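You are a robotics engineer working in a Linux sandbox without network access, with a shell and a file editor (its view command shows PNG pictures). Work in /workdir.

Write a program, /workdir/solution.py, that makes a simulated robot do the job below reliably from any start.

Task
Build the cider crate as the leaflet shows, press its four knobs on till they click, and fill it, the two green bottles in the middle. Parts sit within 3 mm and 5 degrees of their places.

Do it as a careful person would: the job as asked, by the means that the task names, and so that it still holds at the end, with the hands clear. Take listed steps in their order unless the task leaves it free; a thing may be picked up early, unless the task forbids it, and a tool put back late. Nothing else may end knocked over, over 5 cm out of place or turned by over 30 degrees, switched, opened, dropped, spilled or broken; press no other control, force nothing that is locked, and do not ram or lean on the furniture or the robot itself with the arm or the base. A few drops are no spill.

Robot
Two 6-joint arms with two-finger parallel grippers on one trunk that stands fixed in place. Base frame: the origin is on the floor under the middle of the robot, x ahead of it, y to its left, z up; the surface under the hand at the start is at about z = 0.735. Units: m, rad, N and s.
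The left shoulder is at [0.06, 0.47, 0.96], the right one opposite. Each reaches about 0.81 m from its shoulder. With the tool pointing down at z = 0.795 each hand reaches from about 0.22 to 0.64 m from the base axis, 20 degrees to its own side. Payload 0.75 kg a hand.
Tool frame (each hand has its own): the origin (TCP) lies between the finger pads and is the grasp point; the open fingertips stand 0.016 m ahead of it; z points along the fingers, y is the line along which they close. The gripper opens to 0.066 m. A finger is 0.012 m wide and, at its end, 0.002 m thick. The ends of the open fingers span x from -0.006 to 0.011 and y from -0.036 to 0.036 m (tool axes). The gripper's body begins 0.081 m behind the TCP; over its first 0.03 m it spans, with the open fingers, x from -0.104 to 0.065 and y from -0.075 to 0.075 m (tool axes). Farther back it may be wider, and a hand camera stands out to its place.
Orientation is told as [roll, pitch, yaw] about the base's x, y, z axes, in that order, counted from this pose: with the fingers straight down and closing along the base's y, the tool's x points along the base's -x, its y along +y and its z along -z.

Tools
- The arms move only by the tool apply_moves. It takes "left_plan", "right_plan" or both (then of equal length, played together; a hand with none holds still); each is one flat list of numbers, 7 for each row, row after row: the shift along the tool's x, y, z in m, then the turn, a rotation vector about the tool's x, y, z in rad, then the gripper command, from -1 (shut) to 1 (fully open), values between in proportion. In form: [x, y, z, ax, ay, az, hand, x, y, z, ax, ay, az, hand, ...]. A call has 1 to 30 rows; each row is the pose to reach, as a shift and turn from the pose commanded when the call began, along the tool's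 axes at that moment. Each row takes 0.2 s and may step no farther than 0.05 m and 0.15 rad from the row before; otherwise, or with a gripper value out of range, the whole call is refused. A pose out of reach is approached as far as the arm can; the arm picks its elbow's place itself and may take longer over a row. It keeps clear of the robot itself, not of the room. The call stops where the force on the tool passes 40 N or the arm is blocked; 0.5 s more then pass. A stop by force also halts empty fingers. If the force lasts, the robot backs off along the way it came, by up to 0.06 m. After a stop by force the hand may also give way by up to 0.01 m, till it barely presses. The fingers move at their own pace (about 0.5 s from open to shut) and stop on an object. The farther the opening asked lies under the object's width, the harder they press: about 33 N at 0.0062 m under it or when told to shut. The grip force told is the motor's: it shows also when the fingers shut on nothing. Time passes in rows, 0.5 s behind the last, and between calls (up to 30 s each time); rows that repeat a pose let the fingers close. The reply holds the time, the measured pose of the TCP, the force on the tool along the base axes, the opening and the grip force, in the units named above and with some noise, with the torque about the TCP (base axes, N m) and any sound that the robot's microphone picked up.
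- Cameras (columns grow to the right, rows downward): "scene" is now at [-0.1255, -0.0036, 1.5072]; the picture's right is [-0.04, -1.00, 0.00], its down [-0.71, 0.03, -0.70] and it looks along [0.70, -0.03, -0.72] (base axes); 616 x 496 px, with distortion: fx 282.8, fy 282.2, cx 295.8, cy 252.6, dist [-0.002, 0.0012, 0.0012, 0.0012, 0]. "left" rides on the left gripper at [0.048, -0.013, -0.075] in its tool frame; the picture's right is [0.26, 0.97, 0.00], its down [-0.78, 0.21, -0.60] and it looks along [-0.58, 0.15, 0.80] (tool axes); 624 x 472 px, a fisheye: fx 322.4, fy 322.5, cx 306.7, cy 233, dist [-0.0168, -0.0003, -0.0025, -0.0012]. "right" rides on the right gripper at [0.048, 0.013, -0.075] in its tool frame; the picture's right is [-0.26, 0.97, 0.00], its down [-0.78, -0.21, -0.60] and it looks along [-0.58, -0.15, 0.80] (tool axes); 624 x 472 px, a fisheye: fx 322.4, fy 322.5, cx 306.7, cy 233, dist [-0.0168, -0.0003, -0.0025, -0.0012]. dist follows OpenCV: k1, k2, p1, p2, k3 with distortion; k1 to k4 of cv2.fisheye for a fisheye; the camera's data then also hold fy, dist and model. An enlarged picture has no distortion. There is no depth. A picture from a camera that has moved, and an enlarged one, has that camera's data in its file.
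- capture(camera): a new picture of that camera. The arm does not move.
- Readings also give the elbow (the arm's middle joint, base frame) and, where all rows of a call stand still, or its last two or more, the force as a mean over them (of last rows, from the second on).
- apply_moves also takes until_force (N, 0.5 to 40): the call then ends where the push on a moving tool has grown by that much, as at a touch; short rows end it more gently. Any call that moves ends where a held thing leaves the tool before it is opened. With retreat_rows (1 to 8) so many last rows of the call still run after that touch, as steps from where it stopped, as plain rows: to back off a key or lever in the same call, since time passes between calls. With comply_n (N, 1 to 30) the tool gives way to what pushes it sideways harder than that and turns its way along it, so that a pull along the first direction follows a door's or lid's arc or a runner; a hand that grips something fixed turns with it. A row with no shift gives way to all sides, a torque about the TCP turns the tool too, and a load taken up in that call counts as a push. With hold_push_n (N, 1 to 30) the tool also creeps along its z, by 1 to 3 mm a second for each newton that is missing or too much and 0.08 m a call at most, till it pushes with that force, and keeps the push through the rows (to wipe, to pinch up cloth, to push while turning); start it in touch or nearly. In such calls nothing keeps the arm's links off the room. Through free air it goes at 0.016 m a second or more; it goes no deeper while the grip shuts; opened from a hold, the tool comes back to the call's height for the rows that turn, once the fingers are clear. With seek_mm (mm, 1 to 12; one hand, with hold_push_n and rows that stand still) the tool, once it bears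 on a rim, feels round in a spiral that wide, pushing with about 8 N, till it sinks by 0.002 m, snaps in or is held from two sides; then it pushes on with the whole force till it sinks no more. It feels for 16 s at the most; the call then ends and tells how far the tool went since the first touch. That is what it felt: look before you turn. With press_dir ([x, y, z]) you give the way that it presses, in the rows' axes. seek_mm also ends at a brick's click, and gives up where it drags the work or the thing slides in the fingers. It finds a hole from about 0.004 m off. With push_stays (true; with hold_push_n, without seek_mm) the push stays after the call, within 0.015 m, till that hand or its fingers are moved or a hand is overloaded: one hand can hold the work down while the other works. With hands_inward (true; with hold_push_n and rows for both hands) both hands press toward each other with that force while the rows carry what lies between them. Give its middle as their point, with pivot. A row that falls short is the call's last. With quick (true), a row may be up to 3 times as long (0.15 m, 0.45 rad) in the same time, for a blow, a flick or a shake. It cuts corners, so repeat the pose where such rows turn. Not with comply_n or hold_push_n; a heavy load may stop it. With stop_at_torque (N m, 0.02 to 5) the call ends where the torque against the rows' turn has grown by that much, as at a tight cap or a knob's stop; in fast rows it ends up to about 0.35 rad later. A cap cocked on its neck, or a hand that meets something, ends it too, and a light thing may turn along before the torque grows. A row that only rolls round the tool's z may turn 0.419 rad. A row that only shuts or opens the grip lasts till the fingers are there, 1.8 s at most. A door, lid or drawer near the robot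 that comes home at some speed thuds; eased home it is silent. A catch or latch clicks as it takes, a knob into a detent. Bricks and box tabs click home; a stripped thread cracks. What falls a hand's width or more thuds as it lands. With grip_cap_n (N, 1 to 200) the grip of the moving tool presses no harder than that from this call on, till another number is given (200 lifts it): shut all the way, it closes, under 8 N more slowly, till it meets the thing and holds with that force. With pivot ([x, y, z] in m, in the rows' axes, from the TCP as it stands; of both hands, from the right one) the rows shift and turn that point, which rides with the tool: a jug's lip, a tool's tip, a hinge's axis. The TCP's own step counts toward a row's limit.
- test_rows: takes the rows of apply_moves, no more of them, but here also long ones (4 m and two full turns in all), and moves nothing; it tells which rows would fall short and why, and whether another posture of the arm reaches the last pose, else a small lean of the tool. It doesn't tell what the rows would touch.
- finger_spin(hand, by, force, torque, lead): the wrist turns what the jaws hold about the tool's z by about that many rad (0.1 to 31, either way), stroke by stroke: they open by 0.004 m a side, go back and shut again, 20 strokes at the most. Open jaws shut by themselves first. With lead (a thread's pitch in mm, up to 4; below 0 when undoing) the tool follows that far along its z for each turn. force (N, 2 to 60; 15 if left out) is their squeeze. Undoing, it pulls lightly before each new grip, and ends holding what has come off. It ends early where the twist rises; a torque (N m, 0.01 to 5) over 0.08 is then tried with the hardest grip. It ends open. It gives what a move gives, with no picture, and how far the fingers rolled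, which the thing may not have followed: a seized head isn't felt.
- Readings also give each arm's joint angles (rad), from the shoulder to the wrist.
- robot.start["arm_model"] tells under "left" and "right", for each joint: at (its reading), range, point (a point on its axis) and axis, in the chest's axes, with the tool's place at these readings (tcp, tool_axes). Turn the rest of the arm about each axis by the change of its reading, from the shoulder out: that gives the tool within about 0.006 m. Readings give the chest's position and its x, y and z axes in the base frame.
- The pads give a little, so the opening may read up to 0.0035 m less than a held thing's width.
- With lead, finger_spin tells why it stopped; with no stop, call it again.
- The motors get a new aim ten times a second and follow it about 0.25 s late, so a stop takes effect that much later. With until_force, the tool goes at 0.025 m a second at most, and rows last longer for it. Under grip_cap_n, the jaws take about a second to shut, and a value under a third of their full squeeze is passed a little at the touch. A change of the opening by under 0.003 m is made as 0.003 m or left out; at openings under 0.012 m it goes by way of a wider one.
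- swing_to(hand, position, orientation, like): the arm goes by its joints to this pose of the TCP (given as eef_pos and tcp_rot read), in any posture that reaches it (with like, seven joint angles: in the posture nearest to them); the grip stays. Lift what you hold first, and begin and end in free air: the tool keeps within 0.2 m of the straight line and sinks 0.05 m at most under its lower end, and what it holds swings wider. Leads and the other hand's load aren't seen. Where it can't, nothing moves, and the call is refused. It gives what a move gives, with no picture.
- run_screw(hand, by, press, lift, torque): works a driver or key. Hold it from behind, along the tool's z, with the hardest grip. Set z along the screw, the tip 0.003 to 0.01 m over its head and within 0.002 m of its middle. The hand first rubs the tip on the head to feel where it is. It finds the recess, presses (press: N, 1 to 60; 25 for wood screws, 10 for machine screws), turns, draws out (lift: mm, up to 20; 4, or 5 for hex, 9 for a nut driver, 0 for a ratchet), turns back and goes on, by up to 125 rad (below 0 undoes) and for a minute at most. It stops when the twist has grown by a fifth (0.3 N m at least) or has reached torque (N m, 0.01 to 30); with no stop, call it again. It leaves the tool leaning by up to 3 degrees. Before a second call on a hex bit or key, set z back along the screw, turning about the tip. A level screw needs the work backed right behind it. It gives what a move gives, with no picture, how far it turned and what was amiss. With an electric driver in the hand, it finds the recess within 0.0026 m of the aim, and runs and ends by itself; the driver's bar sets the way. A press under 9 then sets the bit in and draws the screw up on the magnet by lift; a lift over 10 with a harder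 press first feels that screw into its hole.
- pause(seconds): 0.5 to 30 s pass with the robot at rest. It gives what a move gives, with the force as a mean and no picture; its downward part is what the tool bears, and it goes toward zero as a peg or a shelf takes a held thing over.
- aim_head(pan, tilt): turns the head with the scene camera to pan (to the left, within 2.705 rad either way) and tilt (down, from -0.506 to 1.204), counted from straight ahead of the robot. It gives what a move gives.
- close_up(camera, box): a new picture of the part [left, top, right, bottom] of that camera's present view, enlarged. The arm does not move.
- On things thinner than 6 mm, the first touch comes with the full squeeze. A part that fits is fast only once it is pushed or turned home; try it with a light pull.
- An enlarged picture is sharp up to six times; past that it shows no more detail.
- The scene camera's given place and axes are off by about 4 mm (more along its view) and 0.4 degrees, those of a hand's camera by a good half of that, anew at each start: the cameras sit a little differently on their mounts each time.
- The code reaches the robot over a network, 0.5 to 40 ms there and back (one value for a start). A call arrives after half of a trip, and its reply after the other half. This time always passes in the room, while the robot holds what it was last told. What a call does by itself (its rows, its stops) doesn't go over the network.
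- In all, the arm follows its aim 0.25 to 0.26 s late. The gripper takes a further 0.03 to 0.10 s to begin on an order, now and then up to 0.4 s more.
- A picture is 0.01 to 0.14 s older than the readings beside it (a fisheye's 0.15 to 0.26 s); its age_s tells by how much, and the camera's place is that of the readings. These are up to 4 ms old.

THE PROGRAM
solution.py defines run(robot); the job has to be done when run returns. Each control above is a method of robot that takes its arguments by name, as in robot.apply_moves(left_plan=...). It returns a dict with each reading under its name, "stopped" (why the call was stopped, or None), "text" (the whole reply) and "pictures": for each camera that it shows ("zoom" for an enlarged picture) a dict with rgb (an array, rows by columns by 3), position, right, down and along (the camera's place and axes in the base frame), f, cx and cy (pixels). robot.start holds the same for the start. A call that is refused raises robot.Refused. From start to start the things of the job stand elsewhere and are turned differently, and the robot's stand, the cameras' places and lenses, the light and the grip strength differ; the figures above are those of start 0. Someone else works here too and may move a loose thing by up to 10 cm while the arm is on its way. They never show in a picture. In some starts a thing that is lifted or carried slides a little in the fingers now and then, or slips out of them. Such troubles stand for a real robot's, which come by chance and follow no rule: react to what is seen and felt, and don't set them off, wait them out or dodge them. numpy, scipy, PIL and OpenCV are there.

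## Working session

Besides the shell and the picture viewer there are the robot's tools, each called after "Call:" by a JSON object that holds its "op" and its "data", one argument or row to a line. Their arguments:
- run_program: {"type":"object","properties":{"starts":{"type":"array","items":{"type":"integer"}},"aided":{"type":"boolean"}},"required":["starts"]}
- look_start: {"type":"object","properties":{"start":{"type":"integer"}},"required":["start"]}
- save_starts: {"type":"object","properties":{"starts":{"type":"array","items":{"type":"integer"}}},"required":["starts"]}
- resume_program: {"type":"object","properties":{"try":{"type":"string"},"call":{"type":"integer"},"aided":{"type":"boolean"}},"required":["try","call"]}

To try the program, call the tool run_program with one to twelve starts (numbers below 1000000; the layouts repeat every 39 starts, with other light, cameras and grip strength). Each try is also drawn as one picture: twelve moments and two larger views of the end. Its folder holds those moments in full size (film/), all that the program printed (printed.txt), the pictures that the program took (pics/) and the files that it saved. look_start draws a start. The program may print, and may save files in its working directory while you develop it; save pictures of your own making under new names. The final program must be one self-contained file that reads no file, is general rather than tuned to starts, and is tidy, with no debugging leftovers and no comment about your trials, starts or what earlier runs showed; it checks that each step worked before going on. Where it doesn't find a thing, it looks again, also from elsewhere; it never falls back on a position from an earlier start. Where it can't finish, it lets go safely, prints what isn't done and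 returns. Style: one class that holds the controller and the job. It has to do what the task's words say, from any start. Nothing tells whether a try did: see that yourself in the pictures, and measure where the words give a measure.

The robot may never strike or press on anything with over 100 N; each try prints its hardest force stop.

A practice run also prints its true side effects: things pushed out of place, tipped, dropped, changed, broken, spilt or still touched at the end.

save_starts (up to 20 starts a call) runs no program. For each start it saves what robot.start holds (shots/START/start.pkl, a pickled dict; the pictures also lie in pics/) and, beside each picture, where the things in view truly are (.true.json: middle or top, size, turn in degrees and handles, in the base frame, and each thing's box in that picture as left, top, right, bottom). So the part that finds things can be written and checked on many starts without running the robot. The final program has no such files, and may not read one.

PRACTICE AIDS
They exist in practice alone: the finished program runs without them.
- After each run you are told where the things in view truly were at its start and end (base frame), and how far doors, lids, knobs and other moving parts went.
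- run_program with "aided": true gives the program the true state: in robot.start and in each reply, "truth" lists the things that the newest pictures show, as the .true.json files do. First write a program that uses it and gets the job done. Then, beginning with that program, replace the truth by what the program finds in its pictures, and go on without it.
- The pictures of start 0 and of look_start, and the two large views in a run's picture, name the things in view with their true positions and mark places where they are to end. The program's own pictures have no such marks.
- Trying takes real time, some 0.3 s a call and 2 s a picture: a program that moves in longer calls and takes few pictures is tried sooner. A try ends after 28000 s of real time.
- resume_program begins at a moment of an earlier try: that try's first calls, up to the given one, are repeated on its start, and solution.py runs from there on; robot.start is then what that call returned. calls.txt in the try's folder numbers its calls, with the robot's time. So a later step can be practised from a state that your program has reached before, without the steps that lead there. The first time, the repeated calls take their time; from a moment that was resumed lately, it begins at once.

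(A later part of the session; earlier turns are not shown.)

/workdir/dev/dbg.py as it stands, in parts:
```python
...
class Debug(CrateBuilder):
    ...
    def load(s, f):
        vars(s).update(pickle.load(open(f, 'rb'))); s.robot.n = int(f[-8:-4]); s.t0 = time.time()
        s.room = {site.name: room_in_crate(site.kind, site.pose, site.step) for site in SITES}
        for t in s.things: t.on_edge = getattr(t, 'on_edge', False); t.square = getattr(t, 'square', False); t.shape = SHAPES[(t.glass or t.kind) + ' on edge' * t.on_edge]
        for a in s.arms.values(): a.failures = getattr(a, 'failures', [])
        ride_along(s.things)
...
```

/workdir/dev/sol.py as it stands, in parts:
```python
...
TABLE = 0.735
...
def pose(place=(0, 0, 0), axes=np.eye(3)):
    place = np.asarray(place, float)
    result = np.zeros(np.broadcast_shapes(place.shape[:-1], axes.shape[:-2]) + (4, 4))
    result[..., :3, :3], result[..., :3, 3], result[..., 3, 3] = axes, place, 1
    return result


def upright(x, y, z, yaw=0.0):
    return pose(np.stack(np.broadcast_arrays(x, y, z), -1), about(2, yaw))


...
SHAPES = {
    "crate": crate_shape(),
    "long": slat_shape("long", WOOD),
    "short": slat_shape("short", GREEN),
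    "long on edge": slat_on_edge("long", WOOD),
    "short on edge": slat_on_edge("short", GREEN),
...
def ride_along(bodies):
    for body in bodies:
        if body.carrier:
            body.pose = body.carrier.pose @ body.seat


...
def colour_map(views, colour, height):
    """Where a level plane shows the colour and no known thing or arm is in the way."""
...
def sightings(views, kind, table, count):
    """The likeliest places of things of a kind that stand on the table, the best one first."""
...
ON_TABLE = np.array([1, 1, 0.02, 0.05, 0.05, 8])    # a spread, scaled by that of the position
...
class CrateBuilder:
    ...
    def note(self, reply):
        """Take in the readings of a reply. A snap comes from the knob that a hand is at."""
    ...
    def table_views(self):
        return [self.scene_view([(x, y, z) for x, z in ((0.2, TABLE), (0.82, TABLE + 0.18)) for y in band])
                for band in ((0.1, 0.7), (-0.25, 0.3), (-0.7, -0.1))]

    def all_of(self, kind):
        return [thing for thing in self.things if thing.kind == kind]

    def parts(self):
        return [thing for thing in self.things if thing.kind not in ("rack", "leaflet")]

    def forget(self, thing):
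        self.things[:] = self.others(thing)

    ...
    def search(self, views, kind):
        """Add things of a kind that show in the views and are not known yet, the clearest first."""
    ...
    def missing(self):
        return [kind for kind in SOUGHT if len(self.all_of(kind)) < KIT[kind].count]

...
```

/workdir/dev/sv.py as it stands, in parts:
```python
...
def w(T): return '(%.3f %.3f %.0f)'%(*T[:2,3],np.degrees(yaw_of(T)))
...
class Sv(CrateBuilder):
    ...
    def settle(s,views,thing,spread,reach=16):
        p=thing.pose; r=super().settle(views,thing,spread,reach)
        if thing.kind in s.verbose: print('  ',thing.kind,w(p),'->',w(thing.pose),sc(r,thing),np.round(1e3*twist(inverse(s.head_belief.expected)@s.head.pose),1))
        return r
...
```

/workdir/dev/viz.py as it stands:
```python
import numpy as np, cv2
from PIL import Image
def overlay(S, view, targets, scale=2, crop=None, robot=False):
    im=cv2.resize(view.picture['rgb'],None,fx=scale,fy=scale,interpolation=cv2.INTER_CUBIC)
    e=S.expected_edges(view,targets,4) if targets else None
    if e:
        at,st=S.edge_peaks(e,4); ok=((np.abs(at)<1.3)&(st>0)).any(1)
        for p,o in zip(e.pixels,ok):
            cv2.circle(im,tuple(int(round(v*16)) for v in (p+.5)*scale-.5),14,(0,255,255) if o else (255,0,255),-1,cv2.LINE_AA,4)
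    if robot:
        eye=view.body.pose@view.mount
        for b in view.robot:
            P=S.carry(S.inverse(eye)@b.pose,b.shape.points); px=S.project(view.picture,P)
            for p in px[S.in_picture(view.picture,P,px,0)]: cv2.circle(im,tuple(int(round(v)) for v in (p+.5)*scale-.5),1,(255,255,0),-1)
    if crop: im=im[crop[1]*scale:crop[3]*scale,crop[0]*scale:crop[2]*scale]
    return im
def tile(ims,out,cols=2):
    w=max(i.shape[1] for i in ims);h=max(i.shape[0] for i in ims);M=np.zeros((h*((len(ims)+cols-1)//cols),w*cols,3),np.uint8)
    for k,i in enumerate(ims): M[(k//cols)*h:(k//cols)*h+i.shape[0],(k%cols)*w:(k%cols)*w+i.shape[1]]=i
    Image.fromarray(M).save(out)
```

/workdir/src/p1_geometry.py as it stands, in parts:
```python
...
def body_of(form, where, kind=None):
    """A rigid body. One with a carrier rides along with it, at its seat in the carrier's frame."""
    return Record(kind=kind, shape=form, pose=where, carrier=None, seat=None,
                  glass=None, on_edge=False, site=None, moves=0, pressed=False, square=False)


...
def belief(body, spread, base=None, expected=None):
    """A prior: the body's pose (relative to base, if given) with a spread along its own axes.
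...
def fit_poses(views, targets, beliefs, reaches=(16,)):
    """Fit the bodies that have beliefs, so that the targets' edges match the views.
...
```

```bash
cd /workdir; cat dev/dbg.py; cat dev/x12.py; cat dev/x3.py; cat dev/sv.py; ls runs/056_start257 runs/056_start257/pics | head -50; ls runs/050_start257 | grep -v look_
```

```text
import os, pickle, sys, time, traceback
sys.path.insert(0, '/workdir/dev')
import viz
np.set_printoptions(precision=1, suppress=True, linewidth=200)
S = Record(**globals())
LOG = open('log.txt', 'w', buffering=1)
MOVES = open('moves.pkl', 'wb')
def sc(r, t): return '%d/%d %.2f' % (np.trace(r.found[id(t)]), np.trace(r.expected[id(t)]), agreement(r, t))
def mm(a): return np.round(1e3*np.asarray(a), 1)
def where(T): return '(%.4f %.4f %.4f yaw %.1f tilt %.1f)' % (*T[:3,3], np.degrees(yaw_of(T)), np.degrees(min(tilt_of(T), np.pi-tilt_of(T))))
class Spy:
    def __init__(s, r): s.r = r; s.start = r.start; s.Refused = r.Refused; s.n = 0; s.last = r.start; s.spent = 0; s.truth = []
    def __getattr__(s, name):
        def f(**k):
            s.n += 1; t = time.time(); out = getattr(s.r, name)(**k); s.spent += time.time() - t
            if 'time' in out: s.last = out
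            if out.get('truth') and name in ('capture', 'close_up'): s.truth += out['truth']['things'] if isinstance(out['truth'], dict) else out['truth']
            if out.get('stopped'): print('   !! call', s.n, name, 'STOPPED', out['stopped'], file=LOG)
            for line in out.get('text', '').split('\n'):
                if any(w in line.lower() for w in ('sound', 'heard', 'microphone', 'click', 'thud')): print('   ~~ call', s.n, line, [k for k in out if not k.startswith(('left', 'right'))], file=LOG)
            return out
        return f
class Debug(CrateBuilder):
    def __init__(s, robot): super().__init__(Spy(robot)); s.t0 = time.time()
    def note(s, reply):
        super().note(reply)
        for n, a in s.arms.items(): a.force = np.array(reply[n + '_contact_force'])
    def say(s, *a): print('[%d %.0fs]' % (s.robot.n, s.robot.last['time']), *a, file=LOG)
    def send(s, arm, commands, **options):
        q = arm.joints; r = super().send(arm, commands, **options)
        pickle.dump(dict(n=s.robot.n, arm=arm.name, q0=q, q=arm.joints, aims=joints_of(arm, np.array(commands)), F=arm.force, T=r[arm.name+'_torque'], load=arm.load, stopped=r['stopped'], opening=arm.opening, grip=r[arm.name+'_gripper_force']), MOVES); MOVES.flush()
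        return r
    def follow(s, arm, joints, free=True, push=0.0):
        r = super().follow(arm, joints, free, push); T = true_tool(arm, np.array(joints[-1]), arm.errors)
        s.say('     ', arm.name[0], len(joints), 'rows' if free else 'ROWS', 'z %.1f' % (1e3*(arm.hand.pose[2,3]-TABLE)), 'miss', mm(arm.hand.pose[:3,3]-T[:3,3]), mm(turn_of(arm.hand.pose @ inverse(T))), 'F', arm.force, 'open %.1f' % (1e3*arm.opening), *(['push', push] if push else []))
        return r
    def lower(s, arm, frame, goal, stops, span):
        n = s.robot.n; h = super().lower(arm, frame, goal, stops, span); here = arm.hand.pose @ frame
        s.say('    lower', s.robot.n - n, 'calls, ends', mm((here-goal)[:3,3]), mm(turn_of(here @ inverse(goal))))
        return h
    def look(s, arm, beliefs=(), scene=()):
        h = arm.hand.pose; bodies = [x for x in s.parts() if any(x is b.body or x is b.base for b in beliefs)]; old = [b.pose for b in bodies]
        before = pickle.dumps((s.things, s.arms, s.head, s.crate, arm.name, beliefs)); s.robot.truth = []; r = super().look(arm, beliefs, scene)
        if s.robot.truth: pickle.dump(s.robot.truth, open('truth_%04d.pkl' % s.robot.n, 'wb'))
        pickle.dump((before, [v.picture for v in r.views]), open('look_%04d.pkl' % s.robot.n, 'wb'))
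        bad = [t.kind + ' ' + sc(r, t) for t in s.parts() if refuted(r, t)]
        s.say('    look', arm.name[0], 'hand', mm(arm.hand.pose[:3,3]-h[:3,3]), mm(turn_of(arm.hand.pose @ inverse(h))), sc(r, arm.hand),
              'all %d/%d' % (np.trace(sum(r.found.values())), np.trace(sum(r.expected.values()))), *(['REFUTED', bad] if bad else []))
        for b, o in zip(bodies, old):
            s.say('         ', b.kind, mm((b.pose-o)[:3,3]), mm(turn_of(b.pose @ inverse(o))), 'sd', mm(np.sqrt(np.diag(r.scatter[id(b)]))[:3]), sc(r, b))
        viz.tile([viz.overlay(S, v, s.parts() + [arm.hand], 1) for v in r.views], 'look_%04d.jpg' % s.robot.n, len(r.views))
        return r
    def transfer(s, way):
        s.say('WAY', way.arm.name, way.thing.kind, way.site.name if way.site else '-', '' if way.final else 'RELAY', 'cost %.1f lean %.0f' % (way.cost, 180-np.degrees(tilt_of(way.grip))), where(way.thing.pose), where(way.goal))
        super().transfer(way)
        if way.site: s.say('PLACED', way.thing.kind, way.final)
    def inspect(s, way, base, target):
        r = super().inspect(way, base, target); e = inverse(base.pose @ target) @ way.thing.pose
        s.say('INSPECT', way.thing.kind, '%.2f' % r, mm(e[:3,3]), np.degrees(turn_of(e))); return r
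    def straighten(s, way, target, shove=None): s.say('STRAIGHTEN', '' if shove is None else 'SHOVE'); super().straighten(way, target, shove)
    def sight(s, d):
        r = super().sight(d); s.say('SIGHT', d.site, '%.1f' % np.degrees(r)); return r
    def rub(s, arm, t, shift):
        p = t.pose; s.say('DRAG', t.kind, t.on_edge, where(p), mm(shift)); super().rub(arm, t, shift); s.say('DRAGGED', t.on_edge, where(t.pose), any(t is o for o in s.things))
    def press(s, knob):
        s.say('PRESS', knob.site)
        try: super().press(knob)
        finally: s.say('PRESSED', knob.pressed)
    def rehearse(s, st, p, lim):
        t = time.time(); r = super().rehearse(st, p, lim); s.scores.append('%s%.0f' % ('P' * int(p), r)); return r
    def choose_station(s, n):
        s.scores = []; r = super().choose_station(n)
        if n > 8: s.say('STATION', 'passing' * int(s.passing), where(s.station), '%.1f' % r, len(s.scores), ' '.join(s.scores[:6]))
        return r
    def recover(s):
        try: super().recover()
        except Exception as e: s.say('TROUBLE in recover', repr(e)); raise
    def table_views(s):
        before = pickle.dumps((s.things, s.arms, s.head, s.crate)); v = super().table_views()
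        pickle.dump((before, [x.picture for x in v]), open('table_%04d.pkl' % s.robot.n, 'wb')); return v
    def keep(s): pickle.dump({k: v for k, v in vars(s).items() if k != 'robot' and not callable(v)}, open('state_%04d.pkl' % s.robot.n, 'wb'))
    def advance(s):
        s.keep()
        try: super().advance()
        except Exception as e: s.say('TROUBLE', repr(e), '' if isinstance(e, RuntimeError) else traceback.format_exc()); raise
    def load(s, f):
        vars(s).update(pickle.load(open(f, 'rb'))); s.robot.n = int(f[-8:-4]); s.t0 = time.time()
        s.room = {site.name: room_in_crate(site.kind, site.pose, site.step) for site in SITES}
        for t in s.things: t.on_edge = getattr(t, 'on_edge', False); t.square = getattr(t, 'square', False); t.shape = SHAPES[(t.glass or t.kind) + ' on edge' * t.on_edge]
        for a in s.arms.values(): a.failures = getattr(a, 'failures', [])
        ride_along(s.things)
    def survey(s):
        old = list(s.things); P = [t.pose for t in old]
        try: super().survey()
        finally: s.say('SURVEY head', mm(twist(inverse(s.head_belief.expected) @ s.head.pose)), 'new', [(t.kind, where(t.pose)) for t in s.things if t.kind != 'rack' and not any(t is o for o in old)] if old else len(s.things), 'gone', [(o.kind, where(p)) for o, p in zip(old, P) if o.kind != 'rack' and not any(t is o for t in s.things)],
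                       'moved', [(o.kind, mm((o.pose-p)[:2,3]).tolist()) for o, p in zip(old, P) if length((o.pose-p)[:2,3]) > .003 and not o.carrier], 'missing', s.missing())
    def end(s):
        print(*['  %s %s %s %s' % (t.kind, t.glass or '', t.site or '', where(t.pose)) for t in s.things], sep='\n', file=open('things.txt', 'w'))
        print('real %.0f s, in calls %.0f s; open sites %d' % (time.time()-s.t0, s.robot.spent, len(s.open_sites())))
def run(robot):
    b=Debug(robot)
    try:
        b.load('/workdir/runs/050_start254/state_0612.pkl'); b.robot.n=596
        before,_=pickle.load(open('/workdir/runs/050_start254/look_0623.pkl','rb'))
        b.things,b.arms,_,b.crate,_,_=pickle.loads(before); arm=b.arms['right']; k=arm.held
        b.crate.pose=upright(.399,-.7045,TABLE,yaw_of(b.crate.pose)+wrap(-yaw_of(b.crate.pose),np.pi))
        b.note(robot.start); b.fresh=False
        for a in b.arms.values(): a.command=a.reading
        b.measure_held(arm,[b.crate]); b.say('TILT',np.degrees(tilt_of(k.pose)))
        b.setbacks=1; b.recover()
        while b.open_sites()[0].kind=='knob' or b.unpressed():
            try: b.advance()
            except RuntimeError:
                b.setbacks+=1; b.recover()
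                if b.setbacks>4: break
    except Exception: print(traceback.format_exc()[-700:])
    finally: b.end()
RESUME = None
def run(robot):
    b=Debug(robot)
    try:
        if RESUME: b.load('/workdir/runs/'+RESUME)
        b.run()
        b.keep()
    except Exception: print(traceback.format_exc()[-700:])
    finally: b.end()
"replay the first survey of a run from its table pickle"
import sys,pickle,glob,time; sys.path[:0]=['/workdir/dev']
import sol; from sol import *
import viz
S=Record(**vars(sol))
def w(T): return '(%.3f %.3f %.0f)'%(*T[:2,3],np.degrees(yaw_of(T)))
def sc(r,t): return '%d/%d %.2f'%(np.trace(r.found[id(t)]),np.trace(r.expected[id(t)]),agreement(r,t))
class Sv(CrateBuilder):
    def __init__(s,f,verbose=()):
        before,s.pics=pickle.load(open(f,'rb')); s.things,s.arms,s.head,s.crate=pickle.loads(before); s.table=None; s.verbose=verbose
        s.head_belief=belief(s.head,(0.004,0.004,0.009,0.007,0.007,0.007))
    def park(s,arm): pass
    def table_views(s): s.views=[s.view(p,s.head,pose()) for p in s.pics]; return s.views
    def settle(s,views,thing,spread,reach=16):
        p=thing.pose; r=super().settle(views,thing,spread,reach)
        if thing.kind in s.verbose: print('  ',thing.kind,w(p),'->',w(thing.pose),sc(r,thing),np.round(1e3*twist(inverse(s.head_belief.expected)@s.head.pose),1))
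        return r
    def draw(s,f): viz.tile([viz.overlay(S,v,s.things,1) for v in s.views],f,3)
def first(n): return sorted(glob.glob(f'/workdir/runs/02[4-6]_start{n}/table_*.pkl')+glob.glob(f'/workdir/runs/019_start{n}/table_*.pkl'))[0]
import json
NAMES={'crate floor':'crate','short slat':'short','long slat':'long','cross divider':'divider','stubby cider bottle':'bottle','stubby apple juice bottle':'bottle'}
def errors(b,n):
    T=json.load(open(f'/workdir/shots/{int(n)%39}/pics/000_scene.true.json'))['things']; out=[]
    for t in T:
        k=NAMES[t['name']]; c=[x for x in b.all_of(k)]
        if not c: continue
        x=min(c,key=lambda x:length(x.pose[:2,3]-t['centre'][:2])); e=x.pose[:2,3]-t['centre'][:2]
        if k=='bottle' and (x.glass=='green')!=('apple' in t['name']): print('WRONG GLASS')
        out.append((k,e,np.array(t['centre'][:2])))
    E=np.array([e for _,e,_ in out]); A=np.array([[1,*c] for _,_,c in out]); wt=np.array([k in('long','short','crate') for k,_,_ in out])*.9+.1
    R=E-A@np.linalg.lstsq(A*wt[:,None],E*wt[:,None],rcond=None)[0]
    return ' '.join('%s %.1f'%(k[:2],1e3*max([length(r) for (kk,_,_),r in zip(out,R) if kk==k],default=0)) for k in ('long','short','divider','bottle'))
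if __name__=='__main__':
    for n in sys.argv[2:]:
        b=Sv(first(n),sys.argv[1].split(',')); t=time.time()
        try: b.survey(); r=''
        except RuntimeError as e: r=str(e)
        fit=fit_poses(b.views,b.things,[b.head_belief],())
        print(n,r,len(b.things),b.missing(),'%.0fs'%(time.time()-t),errors(b,n),'| agr',' '.join('%s %.2f'%(k[:2],min([agreement(fit,x) for x in b.all_of(k)],default=0)) for k in SOUGHT),flush=True); b.draw(f'/workdir/v/sv_{n}.jpg')
        if int(n)>11: pickle.dump(([(t.kind,t.glass,t.pose) for t in b.things], b.table.astype(np.float16)), open(f'/workdir/lay/{n}.pkl','wb'))
runs/056_start257:
calls.txt
film
film.png
pics
printed.txt
solution.py

runs/056_start257/pics:
692_left.json
692_left.png
693_zoom.json
693_zoom.png
calls.txt
film
film.png
log.txt
moves.pkl
pics
printed.txt
solution.py
state_0015.pkl
state_0036.pkl
state_0060.pkl
state_0081.pkl
state_0117.pkl
state_0149.pkl
state_0185.pkl
state_0219.pkl
state_0248.pkl
state_0277.pkl
state_0307.pkl
state_0335.pkl
state_0359.pkl
state_0384.pkl
state_0407.pkl
state_0430.pkl
state_0441.pkl
state_0469.pkl
state_0482.pkl
state_0505.pkl
state_0515.pkl
state_0537.pkl
state_0547.pkl
state_0576.pkl
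state_0627.pkl
state_0659.pkl
state_0697.pkl
state_0732.pkl
state_0751.pkl
state_0805.pkl
state_0843.pkl
state_0889.pkl
state_0895.pkl
state_0900.pkl
table_0007.pkl
table_0751.pkl
things.txt
truth_0010.pkl
truth_0014.pkl
truth_0018.pkl
truth_0028.pkl
truth_0036.pkl
truth_0039.pkl
truth_0050.pkl
truth_0060.pkl
truth_0063.pkl
truth_0073.pkl
truth_0081.pkl
truth_0086.pkl
truth_0094.pkl
truth_0117.pkl
truth_0119.pkl
truth_0128.pkl
truth_0149.pkl
truth_0154.pkl
truth_0163.pkl
truth_0185.pkl
truth_0188.pkl
truth_0198.pkl
truth_0219.pkl
truth_0222.pkl
truth_0231.pkl
truth_0248.pkl
truth_0251.pkl
truth_0260.pkl
truth_0277.pkl
truth_0280.pkl
truth_0289.pkl
truth_0307.pkl
truth_0310.pkl
truth_0319.pkl
truth_0335.pkl
truth_0337.pkl
truth_0346.pkl
truth_0359.pkl
truth_0361.pkl
truth_0370.pkl
truth_0384.pkl
truth_0389.pkl
truth_0397.pkl
truth_0413.pkl
truth_0421.pkl
truth_0433.pkl
truth_0446.pkl
truth_0456.pkl
truth_0475.pkl
truth_0487.pkl
truth_0496.pkl
truth_0508.pkl
truth_0518.pkl
truth_0527.pkl
truth_0540.pkl
truth_0549.pkl
truth_0558.pkl
truth_0576.pkl
truth_0582.pkl
truth_0590.pkl
truth_0616.pkl
truth_0627.pkl
truth_0632.pkl
truth_0640.pkl
truth_0659.pkl
truth_0665.pkl
truth_0673.pkl
truth_0697.pkl
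truth_0702.pkl
truth_0711.pkl
truth_0732.pkl
truth_0734.pkl
truth_0754.pkl
truth_0765.pkl
truth_0788.pkl
truth_0805.pkl
truth_0807.pkl
truth_0816.pkl
truth_0843.pkl
truth_0845.pkl
truth_0856.pkl
truth_0873.pkl
truth_0889.pkl
truth_0895.pkl
truth_0898.pkl
```

```bash
cd /workdir; ls runs/056_start257/film; sed -n 296,330p runs/056_start257/calls.txt | cut -c1-150; cat runs/056_start257/solution.py | head -20; cat dev/mk.py; sed -n 990,1116p src/p5_job.py
```

```text
00_0s.png
01_82s.png
02_109s.png
03_152s.png
04_192s.png
05_268s.png
06_333s.png
07_488s.png
08_610s.png
09_853s.png
10_1000s.png
11_1132s.png
296 479.3 s apply_moves
297 480.4 s apply_moves
298 481.6 s apply_moves
299 482.5 s apply_moves
300 484.2 s apply_moves
301 487.9 s apply_moves
302 488.7 s swing_to
303 489.4 s swing_to
304 490.3 s apply_moves
305 492.2 s apply_moves
306 492.9 s swing_to
307 493.9 s apply_moves
308 498.8 s apply_moves
309 499.7 s apply_moves
310 499.7 s close_up
311 499.8 s close_up
312 499.8 s close_up
313 508.7 s apply_moves
314 508.7 s capture
315 514.1 s apply_moves
316 518.6 s apply_moves
317 518.7 s capture
318 524.1 s apply_moves
319 527.4 s apply_moves
320 527.5 s capture
321 531.6 s apply_moves
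322 535.0 s apply_moves
323 535.0 s capture
324 539.2 s apply_moves
325 544.1 s apply_moves
326 545.3 s apply_moves
327 545.3 s capture
328 551.2 s apply_moves
329 552.4 s apply_moves
330 557.3 s apply_moves
def run(robot):
    robot.close_up(camera="scene", box=[60, 110, 400, 384])
"concatenate the parts into dev/sol.py (importable) ; with args: also write solution.py with the extra dev files appended"
import sys,glob
src=''.join(open(f).read() for f in sorted(glob.glob('/workdir/src/p*.py')))
open('/workdir/dev/sol.py','w').write(src)
if len(sys.argv)>1:
    open('/workdir/solution.py','w').write(src+''.join('\n\n'+open(f'/workdir/dev/{n}.py').read() for n in sys.argv[1:] if n!='final'))
        self.setbacks = 0
        for arm in self.arms.values():
            arm.failures = []

    def lodge(self, thing):
        """Enter in the model that a thing has been left in the crate, at the nearest site for its kind."""
        thing.carrier = None
        sites = [site for site in self.free_sites() if site.kind == thing.kind]
        if sites:
            site = min(sites, key=lambda site: length((self.crate.pose @ site.pose - thing.pose)[:2, 3]))
            thing.pose = upright(*carry(self.crate.pose, site.pose[:3, 3]), yaw_of(thing.pose))
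            thing.carrier, thing.seat = self.crate, inverse(self.crate.pose) @ thing.pose
            thing.site = site.name if thing.pressed else None

    def recover(self):
        """After trouble: let go of what is not held well, lift the hands clear and look anew."""
        for arm in self.arms.values():
            thing, arm.trims = arm.held, np.zeros((2, 6))
            arm.failures.append(arm.hand.pose)
            if thing and (thing.pressed or not self.holds(arm)):
                thing.carrier, arm.held, arm.load = None, None, 0.0
                thing.pose = upright(*thing.pose[:2, 3], TABLE, yaw_of(thing.pose))
                ride_along(self.things)
            self.stay(arm)
            if not arm.held:
                self.set_grip(arm, max(arm.grip, arm.opening + FINGER_ROOM))
            if arm.held:
                self.lift(arm)
            elif arm.hand.pose[2, 3] < TABLE + 0.25:
                self.move(arm, within_reach(arm, raised(arm.hand.pose, 0.05), FARTHEST))
        for thing in self.parts():
            if not thing.site and (thing.pressed or not thing.carrier) and self.over_crate(thing):
                self.lodge(thing)
        self.survey()
        self.station = None

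    # ------------------------------------------------------------ the order of work

    def unpressed(self):
        return [knob for knob in self.all_of("knob") if knob.site and not knob.pressed]

    def unsquared(self):
        return [divider for divider in self.all_of("divider") if not divider.square]

    def out_of_reach(self, thing):
        """Whether the crate or a slat lies where no hand can grip it."""
        return (not thing.carrier and thing.kind in ("crate", *SLAT_LENGTH) and
                self.grip_costs(thing, thing.pose[None], height_maps([]))[0] > 6)

    def advance(self):
        """Do the next single thing that the job needs."""
        self.look_around()
        if self.unpressed():
            self.press(self.unpressed()[0])
            return
        for thing in self.parts():
            if thing.on_edge or self.out_of_reach(thing):
                (self.roll_over if thing.on_edge else self.drag)(thing)
                return
        if not self.open_sites():
            self.square_up(self.unsquared()[0])
            return
        if self.must_move_on():
            self.choose_station(30)
        way = self.next_way()
        if not way:
            site = self.open_sites()[0]
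            slats = [thing for thing in self.loose(site) if site.kind in SLAT_LENGTH and not thing.carrier]
            if slats and self.setbacks:                 # they may lie too close for the fingers
                self.drag(slats[self.setbacks % len(slats)])
            raise RuntimeError(f"there was no way to bring a {site.kind} to its place")
        self.transfer(way)

    def work(self):
        """Do the job, getting over troubles as they come. Returns what stopped it, if anything."""
        trouble = None
        for _ in range(PATIENCE):
            try:
                if trouble:
                    print("Looking anew:", trouble)
                    self.recover()
                    trouble = None
                elif any(arm.mount is None for arm in self.arms.values()):
                    self.start_up()
                elif self.open_sites() or self.unsquared():
                    self.advance()
                else:
                    for arm in self.arms.values():
                        self.park(arm)
                    return None
            except Exception as error:
                trouble = error
                self.setbacks += 1
                if self.setbacks > 6:
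                    break
        return trouble or "it takes too many moves"

    def let_go(self, arm):
        """Put down what a hand still holds: on a free spot or, failing that, where it is."""
        thing = arm.held
        self.station = self.crate.pose
        with suppress(Exception):
            self.transfer(self.best_way(self.ways_aside(thing)))
        if arm.held:
            stops = [(height, None) for height in np.arange(thing.pose[2, 3] - TABLE, -0.004, -0.004)]
            place = upright(*thing.pose[:2, 3], TABLE, yaw_of(thing.pose))
            self.lower(arm, thing.seat, place, stops, 0.03)
            self.release(arm, place)

    def run(self):
        """Do the job, or as much of it as can be done, and say how it ended."""
        trouble = self.work()
        if not trouble:
            print("The crate is built, its knobs have clicked and it is filled.")
            return
        for arm in self.arms.values():
            with suppress(Exception):
                if arm.held:
                    self.let_go(arm)
                self.park(arm)
        left = [site.kind for site in self.open_sites()]
        print(f"Stopped: {trouble}. Knobs not pressed home: {len(self.unpressed())}. Not in place:",
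              ", ".join(f"{left.count(kind)} x {kind}" for kind in dict.fromkeys(left)) or "nothing")


def run(robot):
    CrateBuilder(robot).run()
```

```bash
cd /workdir; grep -n "WAY\|PLACED\|SURVEY\|TROUBLE" runs/050_start257/log.txt | sed -n 1,30p | cut -c1-170
cat > dev/x13.py <<'E'
def run(robot):
    b=Debug(robot)
    try:
        b.load('/workdir/runs/050_start257/state_0277.pkl'); b.robot.n=309
        b.note(robot.start); b.fresh=False
        for a in b.arms.values(): a.command=a.reading
        b.robot.truth=[]
        b.table_views()
        pickle.dump(b.robot.truth, open('truth.pkl','wb'))
    except Exception: print(traceback.format_exc()[-700:])
    finally: b.end()
E
python dev/mk.py dbg x13
```

```text
1:[7 6s] SURVEY head [-0.7 -3.  -0.6 -1.8  0.2  0.9] new 23 gone [] moved [] missing []
9:[15 42s] WAY left long - RELAY cost 3.5 lean 0 (0.3678 0.1105 0.7350 yaw -86.3 tilt 0.0) (0.3650 0.6250 0.7350 yaw 30.0 tilt 0.0)
31:[36 104s] WAY left long - RELAY cost 3.6 lean 0 (0.2990 0.1105 0.7350 yaw -95.3 tilt 0.0) (0.5900 0.6250 0.7350 yaw 120.0 tilt 0.0)
55:[60 141s] WAY left crate - RELAY cost 1.0 lean 24 (0.5092 0.1012 0.7350 yaw -86.5 tilt 0.0) (0.3660 0.0740 0.7350 yaw -0.0 tilt 0.0)
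77:[81 176s] WAY right divider (0, -0.034, 0)  cost 0.6 lean 12 (0.3415 -0.1340 0.7430 yaw 179.9 tilt 0.0) (0.3323 0.0732 0.7490 yaw -90.0 tilt 0.0)
116:[117 228s] PLACED divider True
117:[117 228s] WAY right divider (0, 0.034, 0)  cost 0.8 lean 24 (0.3417 -0.0838 0.7430 yaw 179.8 tilt 0.0) (0.4009 0.0736 0.7490 yaw -90.0 tilt 0.0)
154:[149 269s] PLACED divider True
155:[149 269s] WAY left short (1, -0.11, 0)  cost 1.1 lean 0 (0.5068 0.3526 0.7350 yaw -172.4 tilt 0.0) (0.2582 0.0746 0.7490 yaw 90.2 tilt 0.0)
194:[185 322s] PLACED short True
195:[185 322s] WAY left short (1, 0.11, 0)  cost 1.5 lean 0 (0.5008 0.5644 0.7350 yaw -45.6 tilt 0.0) (0.4768 0.0748 0.7490 yaw 90.1 tilt 0.0)
233:[219 368s] PLACED short True
234:[219 368s] WAY left long (2, 0, 0.076)  cost 0.1 lean 0 (0.3631 0.6230 0.7350 yaw 30.1 tilt 0.0) (0.3694 0.1502 0.7670 yaw 0.3 tilt 0.0)
267:[248 409s] PLACED long True
268:[248 409s] WAY left long (2, 0, -0.076)  cost 0.4 lean 10 (0.5933 0.6265 0.7350 yaw 119.9 tilt 0.0) (0.3702 0.0006 0.7671 yaw -179.6 tilt 0.0)
301:[277 450s] PLACED long True
302:[277 450s] WAY left short (3, -0.11, 0)  cost 0.5 lean 0 (0.5546 0.4191 0.7350 yaw -178.1 tilt 0.0) (0.2594 0.0747 0.7851 yaw 90.3 tilt 0.0)
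336:[307 489s] PLACED short True
337:[307 489s] WAY left short (3, 0.11, 0)  cost 0.5 lean 10 (0.4783 0.2784 0.7350 yaw -169.7 tilt 0.0) (0.4782 0.0761 0.7851 yaw 90.4 tilt 0.0)
369:[335 526s] PLACED short True
370:[335 526s] WAY left long (4, 0, 0.076)  cost 0.4 lean 0 (0.3554 0.3730 0.7350 yaw -89.7 tilt 0.0) (0.3696 0.1513 0.8031 yaw -0.0 tilt 0.0)
399:[359 559s] PLACED long True
400:[359 559s] WAY left long (4, 0, -0.076)  cost 0.6 lean 10 (0.3050 0.4195 0.7350 yaw -86.3 tilt 0.0) (0.3691 -0.0001 0.8032 yaw 180.0 tilt 0.0)
430:[384 593s] PLACED long True
431:[384 593s] WAY right knob (5, -0.11, -0.076) RELAY cost 2.6 lean 0 (0.3117 -0.2190 0.7350 yaw -0.0 tilt 0.0) (0.2594 -0.0007 0.8212 yaw 0.1 tilt 0.0)
455:[407 633s] PLACED knob False
456:[407 633s] WAY left knob (5, 0.11, 0.076)  cost 0.6 lean 0 (0.2591 -0.0007 0.8212 yaw 0.2 tilt 0.0) (0.4787 0.1520 0.8212 yaw 0.2 tilt 0.0)
480:[430 672s] PLACED knob True
496:[441 684s] WAY right knob (5, -0.11, 0.076)  cost 1.0 lean 34 (0.4608 -0.3308 0.7350 yaw -0.0 tilt 0.0) (0.2583 0.1517 0.8212 yaw 0.0 tilt 0.0)
524:[469 730s] PLACED knob True
```

Call:
{"op": "resume_program", "data": {
  "try": "049_start257",
  "call": 309,
  "aided": true
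}}

```text
start 257: the program ran to its end; ended at 501 s after 3 calls; force stops 0; side effects: none; picture: runs/057_start257/film.png
truly, at the start (base frame, m): crate floor middle [0.507, 0.105, 0.785], turned -86.0 degrees; short slat middle [0.475, 0.282, 0.744], turned 11.0 degrees; long slat middle [0.302, 0.422, 0.744], turned -86.0 degrees; short slat middle [0.503, 0.356, 0.744], turned 8.0 degrees; long slat middle [0.352, 0.376, 0.744], turned -90.0 degrees; short slat middle [0.551, 0.423, 0.744], turned 2.0 degrees; long slat middle [0.297, 0.114, 0.744], turned -95.0 degrees; short slat middle [0.497, 0.567, 0.744], turned 135.0 degrees; long slat middle [0.365, 0.114, 0.744], turned -86.0 degrees; cross divider middle [0.34, -0.08, 0.773], turned 0.0 degrees; cross divider middle [0.34, -0.13, 0.773], turned 0.0 degrees; stubby cider bottle middle [0.562, -0.081, 0.82], turned -78.0 degrees; stubby apple juice bottle middle [0.467, -0.108, 0.82], turned 1.0 degrees; stubby cider bottle middle [0.442, -0.237, 0.82], turned 152.0 degrees; stubby cider bottle middle [0.685, -0.174, 0.82], turned -122.0 degrees; stubby apple juice bottle middle [0.579, -0.177, 0.82], turned 1.0 degrees
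truly, at the end (base frame, m): crate floor middle [0.364, 0.08, 0.785], turned -1.0 degrees; short slat middle [0.475, 0.282, 0.744], turned 11.0 degrees; long slat middle [0.301, 0.423, 0.744], turned -86.0 degrees; short slat middle [0.254, 0.08, 0.758], turned -91.0 degrees; long slat middle [0.314, 0.24, 0.746], turned -12.0 degrees; short slat middle [0.475, 0.079, 0.758], turned 89.0 degrees; long slat middle [0.643, 0.606, 0.744], turned 117.0 degrees; short slat middle [0.497, 0.567, 0.744], turned 135.0 degrees; long slat middle [0.365, 0.156, 0.776], turned 179.0 degrees; cross divider middle [0.397, 0.08, 0.779], turned 90.0 degrees; cross divider middle [0.331, 0.08, 0.779], turned 90.0 degrees; stubby cider bottle middle [0.562, -0.081, 0.82], turned -78.0 degrees; stubby apple juice bottle middle [0.467, -0.108, 0.82], turned 1.0 degrees; stubby cider bottle middle [0.442, -0.237, 0.82], turned 152.0 degrees; stubby cider bottle middle [0.685, -0.174, 0.82], turned -122.0 degrees; stubby apple juice bottle middle [0.579, -0.177, 0.82], turned 1.0 degrees
real 4 s, in calls 3 s; open sites 14
```

```bash
cd /workdir; cp dev/final_048.py solution.py; ls runs/057_start257 runs/057_start257/pics; python -c "
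import pickle
T=pickle.load(open('runs/057_start257/truth.pkl','rb'))
for t in T:
    if 'long' in t['name']: print(t)
"; sed -n 170,200p src/p1_geometry.py; sed -n 560,596p src/p1_geometry.py
```

```text
runs/057_start257:
calls.txt
film
film.png
log.txt
moves.pkl
pics
printed.txt
solution.py
table_0312.pkl
things.txt
truth.pkl

runs/057_start257/pics:
347_zoom.json
347_zoom.png
348_zoom.json
348_zoom.png
349_zoom.json
349_zoom.png
{'name': 'long slat', 'centre': [0.301, 0.423, 0.744], 'size': [0.246, 0.022, 0.018], 'yaw': -86.0, 'tilt': 0, 'foot_top_z': [0.735, 0.753]}
{'name': 'long slat', 'centre': [0.314, 0.24, 0.746], 'size': [0.246, 0.022, 0.018], 'yaw': -12.0, 'tilt': 90, 'foot_top_z': [0.735, 0.757]}
{'name': 'long slat', 'centre': [0.643, 0.606, 0.744], 'size': [0.246, 0.022, 0.018], 'yaw': 117.0, 'tilt': 180, 'foot_top_z': [0.735, 0.753]}
{'name': 'long slat', 'centre': [0.365, 0.156, 0.776], 'size': [0.246, 0.022, 0.018], 'yaw': 179.0, 'tilt': 0, 'foot_top_z': [0.767, 0.785]}
{'name': 'long slat', 'centre': [0.301, 0.423, 0.744], 'size': [0.246, 0.022, 0.018], 'yaw': -86.0, 'tilt': 0, 'foot_top_z': [0.735, 0.753]}
{'name': 'long slat', 'centre': [0.314, 0.24, 0.746], 'size': [0.246, 0.022, 0.018], 'yaw': -12.0, 'tilt': 90, 'foot_top_z': [0.735, 0.757]}
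{'name': 'long slat', 'centre': [0.643, 0.606, 0.744], 'size': [0.246, 0.022, 0.018], 'yaw': 117.0, 'tilt': 180, 'foot_top_z': [0.735, 0.753]}
{'name': 'long slat', 'centre': [0.365, 0.156, 0.776], 'size': [0.246, 0.022, 0.018], 'yaw': 179.0, 'tilt': 0, 'foot_top_z': [0.767, 0.785]}
{'name': 'long slat', 'centre': [0.301, 0.423, 0.744], 'size': [0.246, 0.022, 0.018], 'yaw': -86.0, 'tilt': 0, 'foot_top_z': [0.735, 0.753]}
{'name': 'long slat', 'centre': [0.314, 0.24, 0.746], 'size': [0.246, 0.022, 0.018], 'yaw': -12.0, 'tilt': 90, 'foot_top_z': [0.735, 0.757]}
{'name': 'long slat', 'centre': [0.643, 0.606, 0.744], 'size': [0.246, 0.022, 0.018], 'yaw': 117.0, 'tilt': 180, 'foot_top_z': [0.735, 0.753]}
{'name': 'long slat', 'centre': [0.365, 0.156, 0.776], 'size': [0.246, 0.022, 0.018], 'yaw': 179.0, 'tilt': 0, 'foot_top_z': [0.767, 0.785]}
                  corners=[corners for corners, _ in blocks], points=points,
                  tangents=np.concatenate(tangents), low=low, high=high,
                  middle=(low + high) / 2, radius=length(high - low) / 2 + 0.002)


def slat_shape(kind, colour):
    half, width = SLAT_LENGTH[kind] / 2, SLAT_WIDTH / 2
    holes = [cone for x in (0.013 - half, half - 0.013) for profile in
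             ([(0, -0.0002), (0.0055, -0.0001)], [(0.0055, SLAT_HEIGHT), (0, SLAT_HEIGHT)])
             for cone in lathe(profile, HOLE, x)]
    return shape([block((-half, -width, 0), (half, width, SLAT_HEIGHT), colour)], holes)


def slat_on_edge(kind, colour):
    half, width = SLAT_LENGTH[kind] / 2, SLAT_HEIGHT / 2
    return shape([block((-half, -width, 0), (half, width, SLAT_WIDTH), colour)])


def crate_shape():
    waist = BOARD_TOP - 0.030
    blocks = [block((-0.125, -0.09, 0), (0.125, 0.09, FLOOR_TOP), WOOD),
              block((-0.098, -0.003, FLOOR_TOP), (0.098, 0.003, waist), WOOD)]
    blocks += [block((a, -0.003, waist), (b, 0.003, BOARD_TOP), WOOD)
               for a, b in ((-0.098, -0.0376), (-0.0304, 0.0304), (0.0376, 0.098))]
    post = [(0.005, FLOOR_TOP), (0.005, POST_TOP - 0.004), (0.0025, POST_TOP), (0, POST_TOP)]
    return shape(blocks, [cone for x in (-POST_X, POST_X) for y in (-POST_Y, POST_Y)
                          for cone in lathe(post, POST, x, y)])


def bottle_shape(colour):
    glass = [(0.026, 0), (BOTTLE_RADIUS, 0.003), (BOTTLE_RADIUS, 0.0985), (0.0144, 0.130),
    return Record(expected={key: expected[group].sum(0) for key, group in groups.items()},
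                  found={key: found[group].sum(0) for key, group in groups.items()},
                  scatter={key: scatter[slot, slot] for key, slot in slots.items()})


def refit(fit, group, starts, beliefs):
    """Fit the first body of a group anew from each start, and keep a pose that shows clearly better.

    beliefs is called at each start for the priors. Returns the fit that goes with the pose kept.
    """
    def support(result):
        return np.trace(result.found[id(body)] - 0.4 * result.expected[id(body)])

    body, views = group[0], fit.views
    best, place = support(fit) + 0.12 * np.trace(fit.expected[id(body)]) + 3, body.pose
    for body.pose in starts if agreement(fit, body) < 0.75 else ():
        ride_along(group[1:])
        other = fit_poses(views, group, beliefs(), (30, 12))
        if support(other) > best:
            fit, best, place = other, support(other), body.pose
    body.pose = place
    return fit


def agreement(fit, body):
    """The share of a body's edges that were found, in the direction in which it is least."""
    found, expected = (counts[id(body)] + 3 * np.eye(3) for counts in (fit.found, fit.expected))
    return np.linalg.eigvals(np.linalg.solve(expected, found)).real.min()


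def confirmed(fit, body):
    found, expected = np.trace(fit.found[id(body)]), np.trace(fit.expected[id(body)])
    return found > max(6, 0.5 * expected) and agreement(fit, body) > 0.42


def refuted(fit, body):
    return agreement(fit, body) < 0.33
```

```bash
cd /workdir; cat > dev/t30.py <<'E'
import sys; sys.path[:0]=['/workdir/dev']
from sv import *
st=pickle.load(open('runs/050_start257/state_0277.pkl','rb'))
b=Sv('runs/057_start257/table_0312.pkl',['long']); b.table=st['table']
for t in b.things: t.shape=SHAPES[(t.glass or t.kind)]
b.crate.pose=upright(.364+.004,.08-.005,TABLE,np.radians(-1)); ride_along(b.things)
# make the model as in that try
for t in list(b.things):
    if t.kind=='short' and not t.carrier: print('short',w(t.pose))
    if t.kind=='long': print('long',w(t.pose),t.site)
L=[t for t in b.all_of('long')]
for t in L:
    if t.site and '-0.076' in str(t.site): b.forget(t)
    if not t.carrier and abs(t.pose[0,3]-.355)<.01: t.pose=upright(.645,.603,TABLE,np.radians(117))
views=b.table_views()
print(b.missing())
for t in b.parts():
    if not t.carrier and t.kind in('long','crate'): b.settle(views,t,.004)
print([w(p) for p in sightings(views,'long',b.table,7)])
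b.search(views,'long'); print(b.missing())
viz.tile([viz.overlay(S,v,b.things,1) for v in views[:2]],'v/a.jpg',2)
m=colour_map(views,'warm',.015); cv2.imwrite('v/b.png',cv2.resize((m[:350,400:850]*200+(b.table[:350,400:850]>.01)*50).astype(np.uint8)[::-1,::-1],None,fx=2,fy=2))
E
python dev/t30.py
```

```text
long (0.369 0.151 -1) (2, 0, 0.076)
long (0.367 -0.001 179) (2, 0, -0.076)
long (0.305 0.420 -86) None
long (0.355 0.373 -90) None
short (0.555 0.419 -178)
short (0.478 0.278 -170)
['long']
   long (0.305 0.420 -86) -> (0.306 0.419 -86) 286/287 0.99 [0. 0. 0. 0. 0. 0.]
   long (0.645 0.603 117) -> (0.649 0.601 117) 207/208 0.97 [0. 0. 0. 0. 0. 0.]
['(0.324 0.236 -12)']
   long (0.324 0.236 -12) -> (0.320 0.235 -13) 194/410 0.26 [0. 0. 0. 0. 0. 0.]
   long (0.306 0.419 -86) -> (0.306 0.419 -86) 286/287 0.99 [0. 0. 0. 0. 0. 0.]
   long (0.649 0.601 117) -> (0.649 0.601 117) 208/208 0.98 [0. 0. 0. 0. 0. 0.]
['long']
```

```bash
cd /workdir; cat >> dev/t30.py <<'E'
p=sightings(views,'long',b.table,7)[0]
for form in ('long','long on edge'):
    t=body_of(SHAPES[form],p,'long'); b.things.append(t)
    for reach in (16,8):
        fit=fit_poses(views,[t],[belief(t,.006*ON_TABLE)],(reach,)); print(form,w(t.pose),sc(fit,t),np.diag(fit.found[id(t)]).round(),np.diag(fit.expected[id(t)]).round())
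    im=viz.overlay(S,views[0],[t],2); cv2.imwrite('v/c_%d.jpg'%len(form),im[...,:] if not isinstance(im,str) else im)
    b.forget(t)
E
python dev/t30.py | tail -4; cat dev/viz.py; sed -n 383,456p src/p1_geometry.py
```

```text
long (0.320 0.235 -13) 194/410 0.26 [ 19. 142.  33.] [ 62. 283.  65.]
long (0.320 0.235 -13) 194/410 0.26 [ 19. 142.  33.] [ 62. 283.  65.]
long on edge (0.317 0.236 -13) 292/341 0.37 [ 17. 228.  47.] [ 31. 257.  53.]
long on edge (0.317 0.236 -13) 293/341 0.38 [ 17. 229.  47.] [ 31. 257.  53.]
import numpy as np, cv2
from PIL import Image
def overlay(S, view, targets, scale=2, crop=None, robot=False):
    im=cv2.resize(view.picture['rgb'],None,fx=scale,fy=scale,interpolation=cv2.INTER_CUBIC)
    e=S.expected_edges(view,targets,4) if targets else None
    if e:
        at,st=S.edge_peaks(e,4); ok=((np.abs(at)<1.3)&(st>0)).any(1)
        for p,o in zip(e.pixels,ok):
            cv2.circle(im,tuple(int(round(v*16)) for v in (p+.5)*scale-.5),14,(0,255,255) if o else (255,0,255),-1,cv2.LINE_AA,4)
    if robot:
        eye=view.body.pose@view.mount
        for b in view.robot:
            P=S.carry(S.inverse(eye)@b.pose,b.shape.points); px=S.project(view.picture,P)
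            for p in px[S.in_picture(view.picture,P,px,0)]: cv2.circle(im,tuple(int(round(v)) for v in (p+.5)*scale-.5),1,(255,255,0),-1)
    if crop: im=im[crop[1]*scale:crop[3]*scale,crop[0]*scale:crop[2]*scale]
    return im
def tile(ims,out,cols=2):
    w=max(i.shape[1] for i in ims);h=max(i.shape[0] for i in ims);M=np.zeros((h*((len(ims)+cols-1)//cols),w*cols,3),np.uint8)
    for k,i in enumerate(ims): M[(k//cols)*h:(k//cols)*h+i.shape[0],(k%cols)*w:(k%cols)*w+i.shape[1]]=i
    Image.fromarray(M).save(out)
    return logs - logs.mean(-1, keepdims=True)


def expected_edges(view, targets, reach):
    """The edges of the targets that a view should show, each with the evidence across it.

    The evidence is the picture's colour step, in the sense that the model predicts, at every
    pixel within `reach` of the predicted place.
    """
    eye = view.body.pose @ view.mount
    back, origin = inverse(eye), eye[:3, 3]
    parts = [outline(body.shape, carry(inverse(body.pose), origin)) for body in targets]
    owner = np.concatenate([np.full(len(p), k) for k, (p, _) in enumerate(parts)])
    local = np.concatenate([p for p, _ in parts])
    points = np.concatenate([carry(b.pose, p) for b, (p, _) in zip(targets, parts)])
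    tangents = np.concatenate([t @ b.pose[:3, :3].T for b, (_, t) in zip(targets, parts)])
    rays, away = unit(points - origin), length(points - origin)
    across = np.cross(rays, tangents)
    seen = carry(back, points)
    keep = np.flatnonzero(in_picture(view.picture, seen, project(view.picture, seen)) &
                          (length(across) > 0.25))
    bodies = view.things + view.robot
    keep = keep[cast(bodies, origin, rays[keep])[0] > away[keep] - 0.001]
    aside = unit(across[keep]) * 2.0 / view.picture["f"]
    sides = [cast(bodies, origin, unit(rays[keep] + sign * aside), view.rims) for sign in (1, -1)]
    contrast, tint = sides[0][1] - sides[1][1], hue(sides[0][1]) - hue(sides[1][1])
    tint *= length(tint)[:, None] > 40
    clearness = np.maximum(length(contrast), length(tint))
    usable = (clearness > 28) & (np.minimum(sides[0][0], sides[1][0]) > away[keep] - 0.012)
    others = [link for link in view.robot if all(link is not body for body in targets)]
    for sign in (1, -1):
        depth, _, link = cast(others, origin, unit(rays[keep] + sign * 4 * aside))
        usable &= (link < 0) | (depth > away[keep] - 0.003)
    keep, aside, contrast, tint, clearness = (values[usable] for values in (keep, aside, contrast, tint, clearness))
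    if not len(keep):
        return None
    pixels = project(view.picture, seen[keep])
    along = unit(project(view.picture, carry(back, points[keep] + 1e-4 * tangents[keep])) - pixels)
    normals = along[:, ::-1] * (1, -1)
    outward = project(view.picture, carry(back, points[keep] + 1e-2 * aside)) - pixels
    normals *= np.sign((outward * normals).sum(1))[:, None]
    line = pixels[:, None] + np.arange(-reach - 1, reach + 2)[:, None] * normals[:, None]
    colours = sum(sample(view.image, line + k * along[:, None]) for k in (-1.2, 0, 1.2)) / 3
    evidence = 0.0
    for values, sense, noise in ((colours, contrast, 0.0), (hue(colours), tint, 2.5)):
        steps = (values[:, 2:] - values[:, :-2]) / 2
        step = np.einsum("nsc,nc->ns", steps, unit(sense))
        evidence = np.maximum(evidence, (step - noise) * (step > 0.6 * length(steps)))
    return Record(view=view, owner=owner[keep], local=local[keep], pixels=pixels, normals=normals,
                  evidence=evidence, contrast=clearness, across=unit(aside),
                  worth=np.minimum(clearness / 110, 1) ** 2)


def edge_offsets(edges, targets, slots):
    """How far the model's edges now lie from where they were sampled, and the derivatives."""
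    view = edges.view
    eye = view.body.pose @ view.mount
    poses = np.array([body.pose for body in targets])[edges.owner]
    points = np.einsum("nij,nj->ni", poses[:, :3, :3], edges.local) + poses[:, :3, 3]
    probes = carry(inverse(eye), points + np.vstack([np.zeros(3), 1e-5 * np.eye(3)])[:, None])
    moved = ((project(view.picture, probes) - edges.pixels) * edges.normals).sum(2)
    slope = ((moved[1:] - moved[0]) / 1e-5).T
    jacobian = np.zeros((len(points), 6 * len(slots)))
    for number, body in [(-1, view.body), *enumerate(targets)]:
        if id(body) not in slots:
            body = body.carrier
        if id(body) in slots:
            rows = edges.owner == number if number >= 0 else slice(None)
            lever = np.cross(points[rows] - body.pose[:3, 3], slope[rows])
            change = np.hstack([slope[rows] @ body.pose[:3, :3], lever @ body.pose[:3, :3]])
            jacobian[rows, slots[id(body)]] += change if number >= 0 else -change
    return moved[0], jacobian
```

```bash
cd /workdir; python - <<'E'
import cv2
a=cv2.imread('v/c_12.jpg')[...,::-1]; print(a.shape)
cv2.imwrite('v/a.jpg',a)
E
```

```text
(1000, 1232, 3)
```

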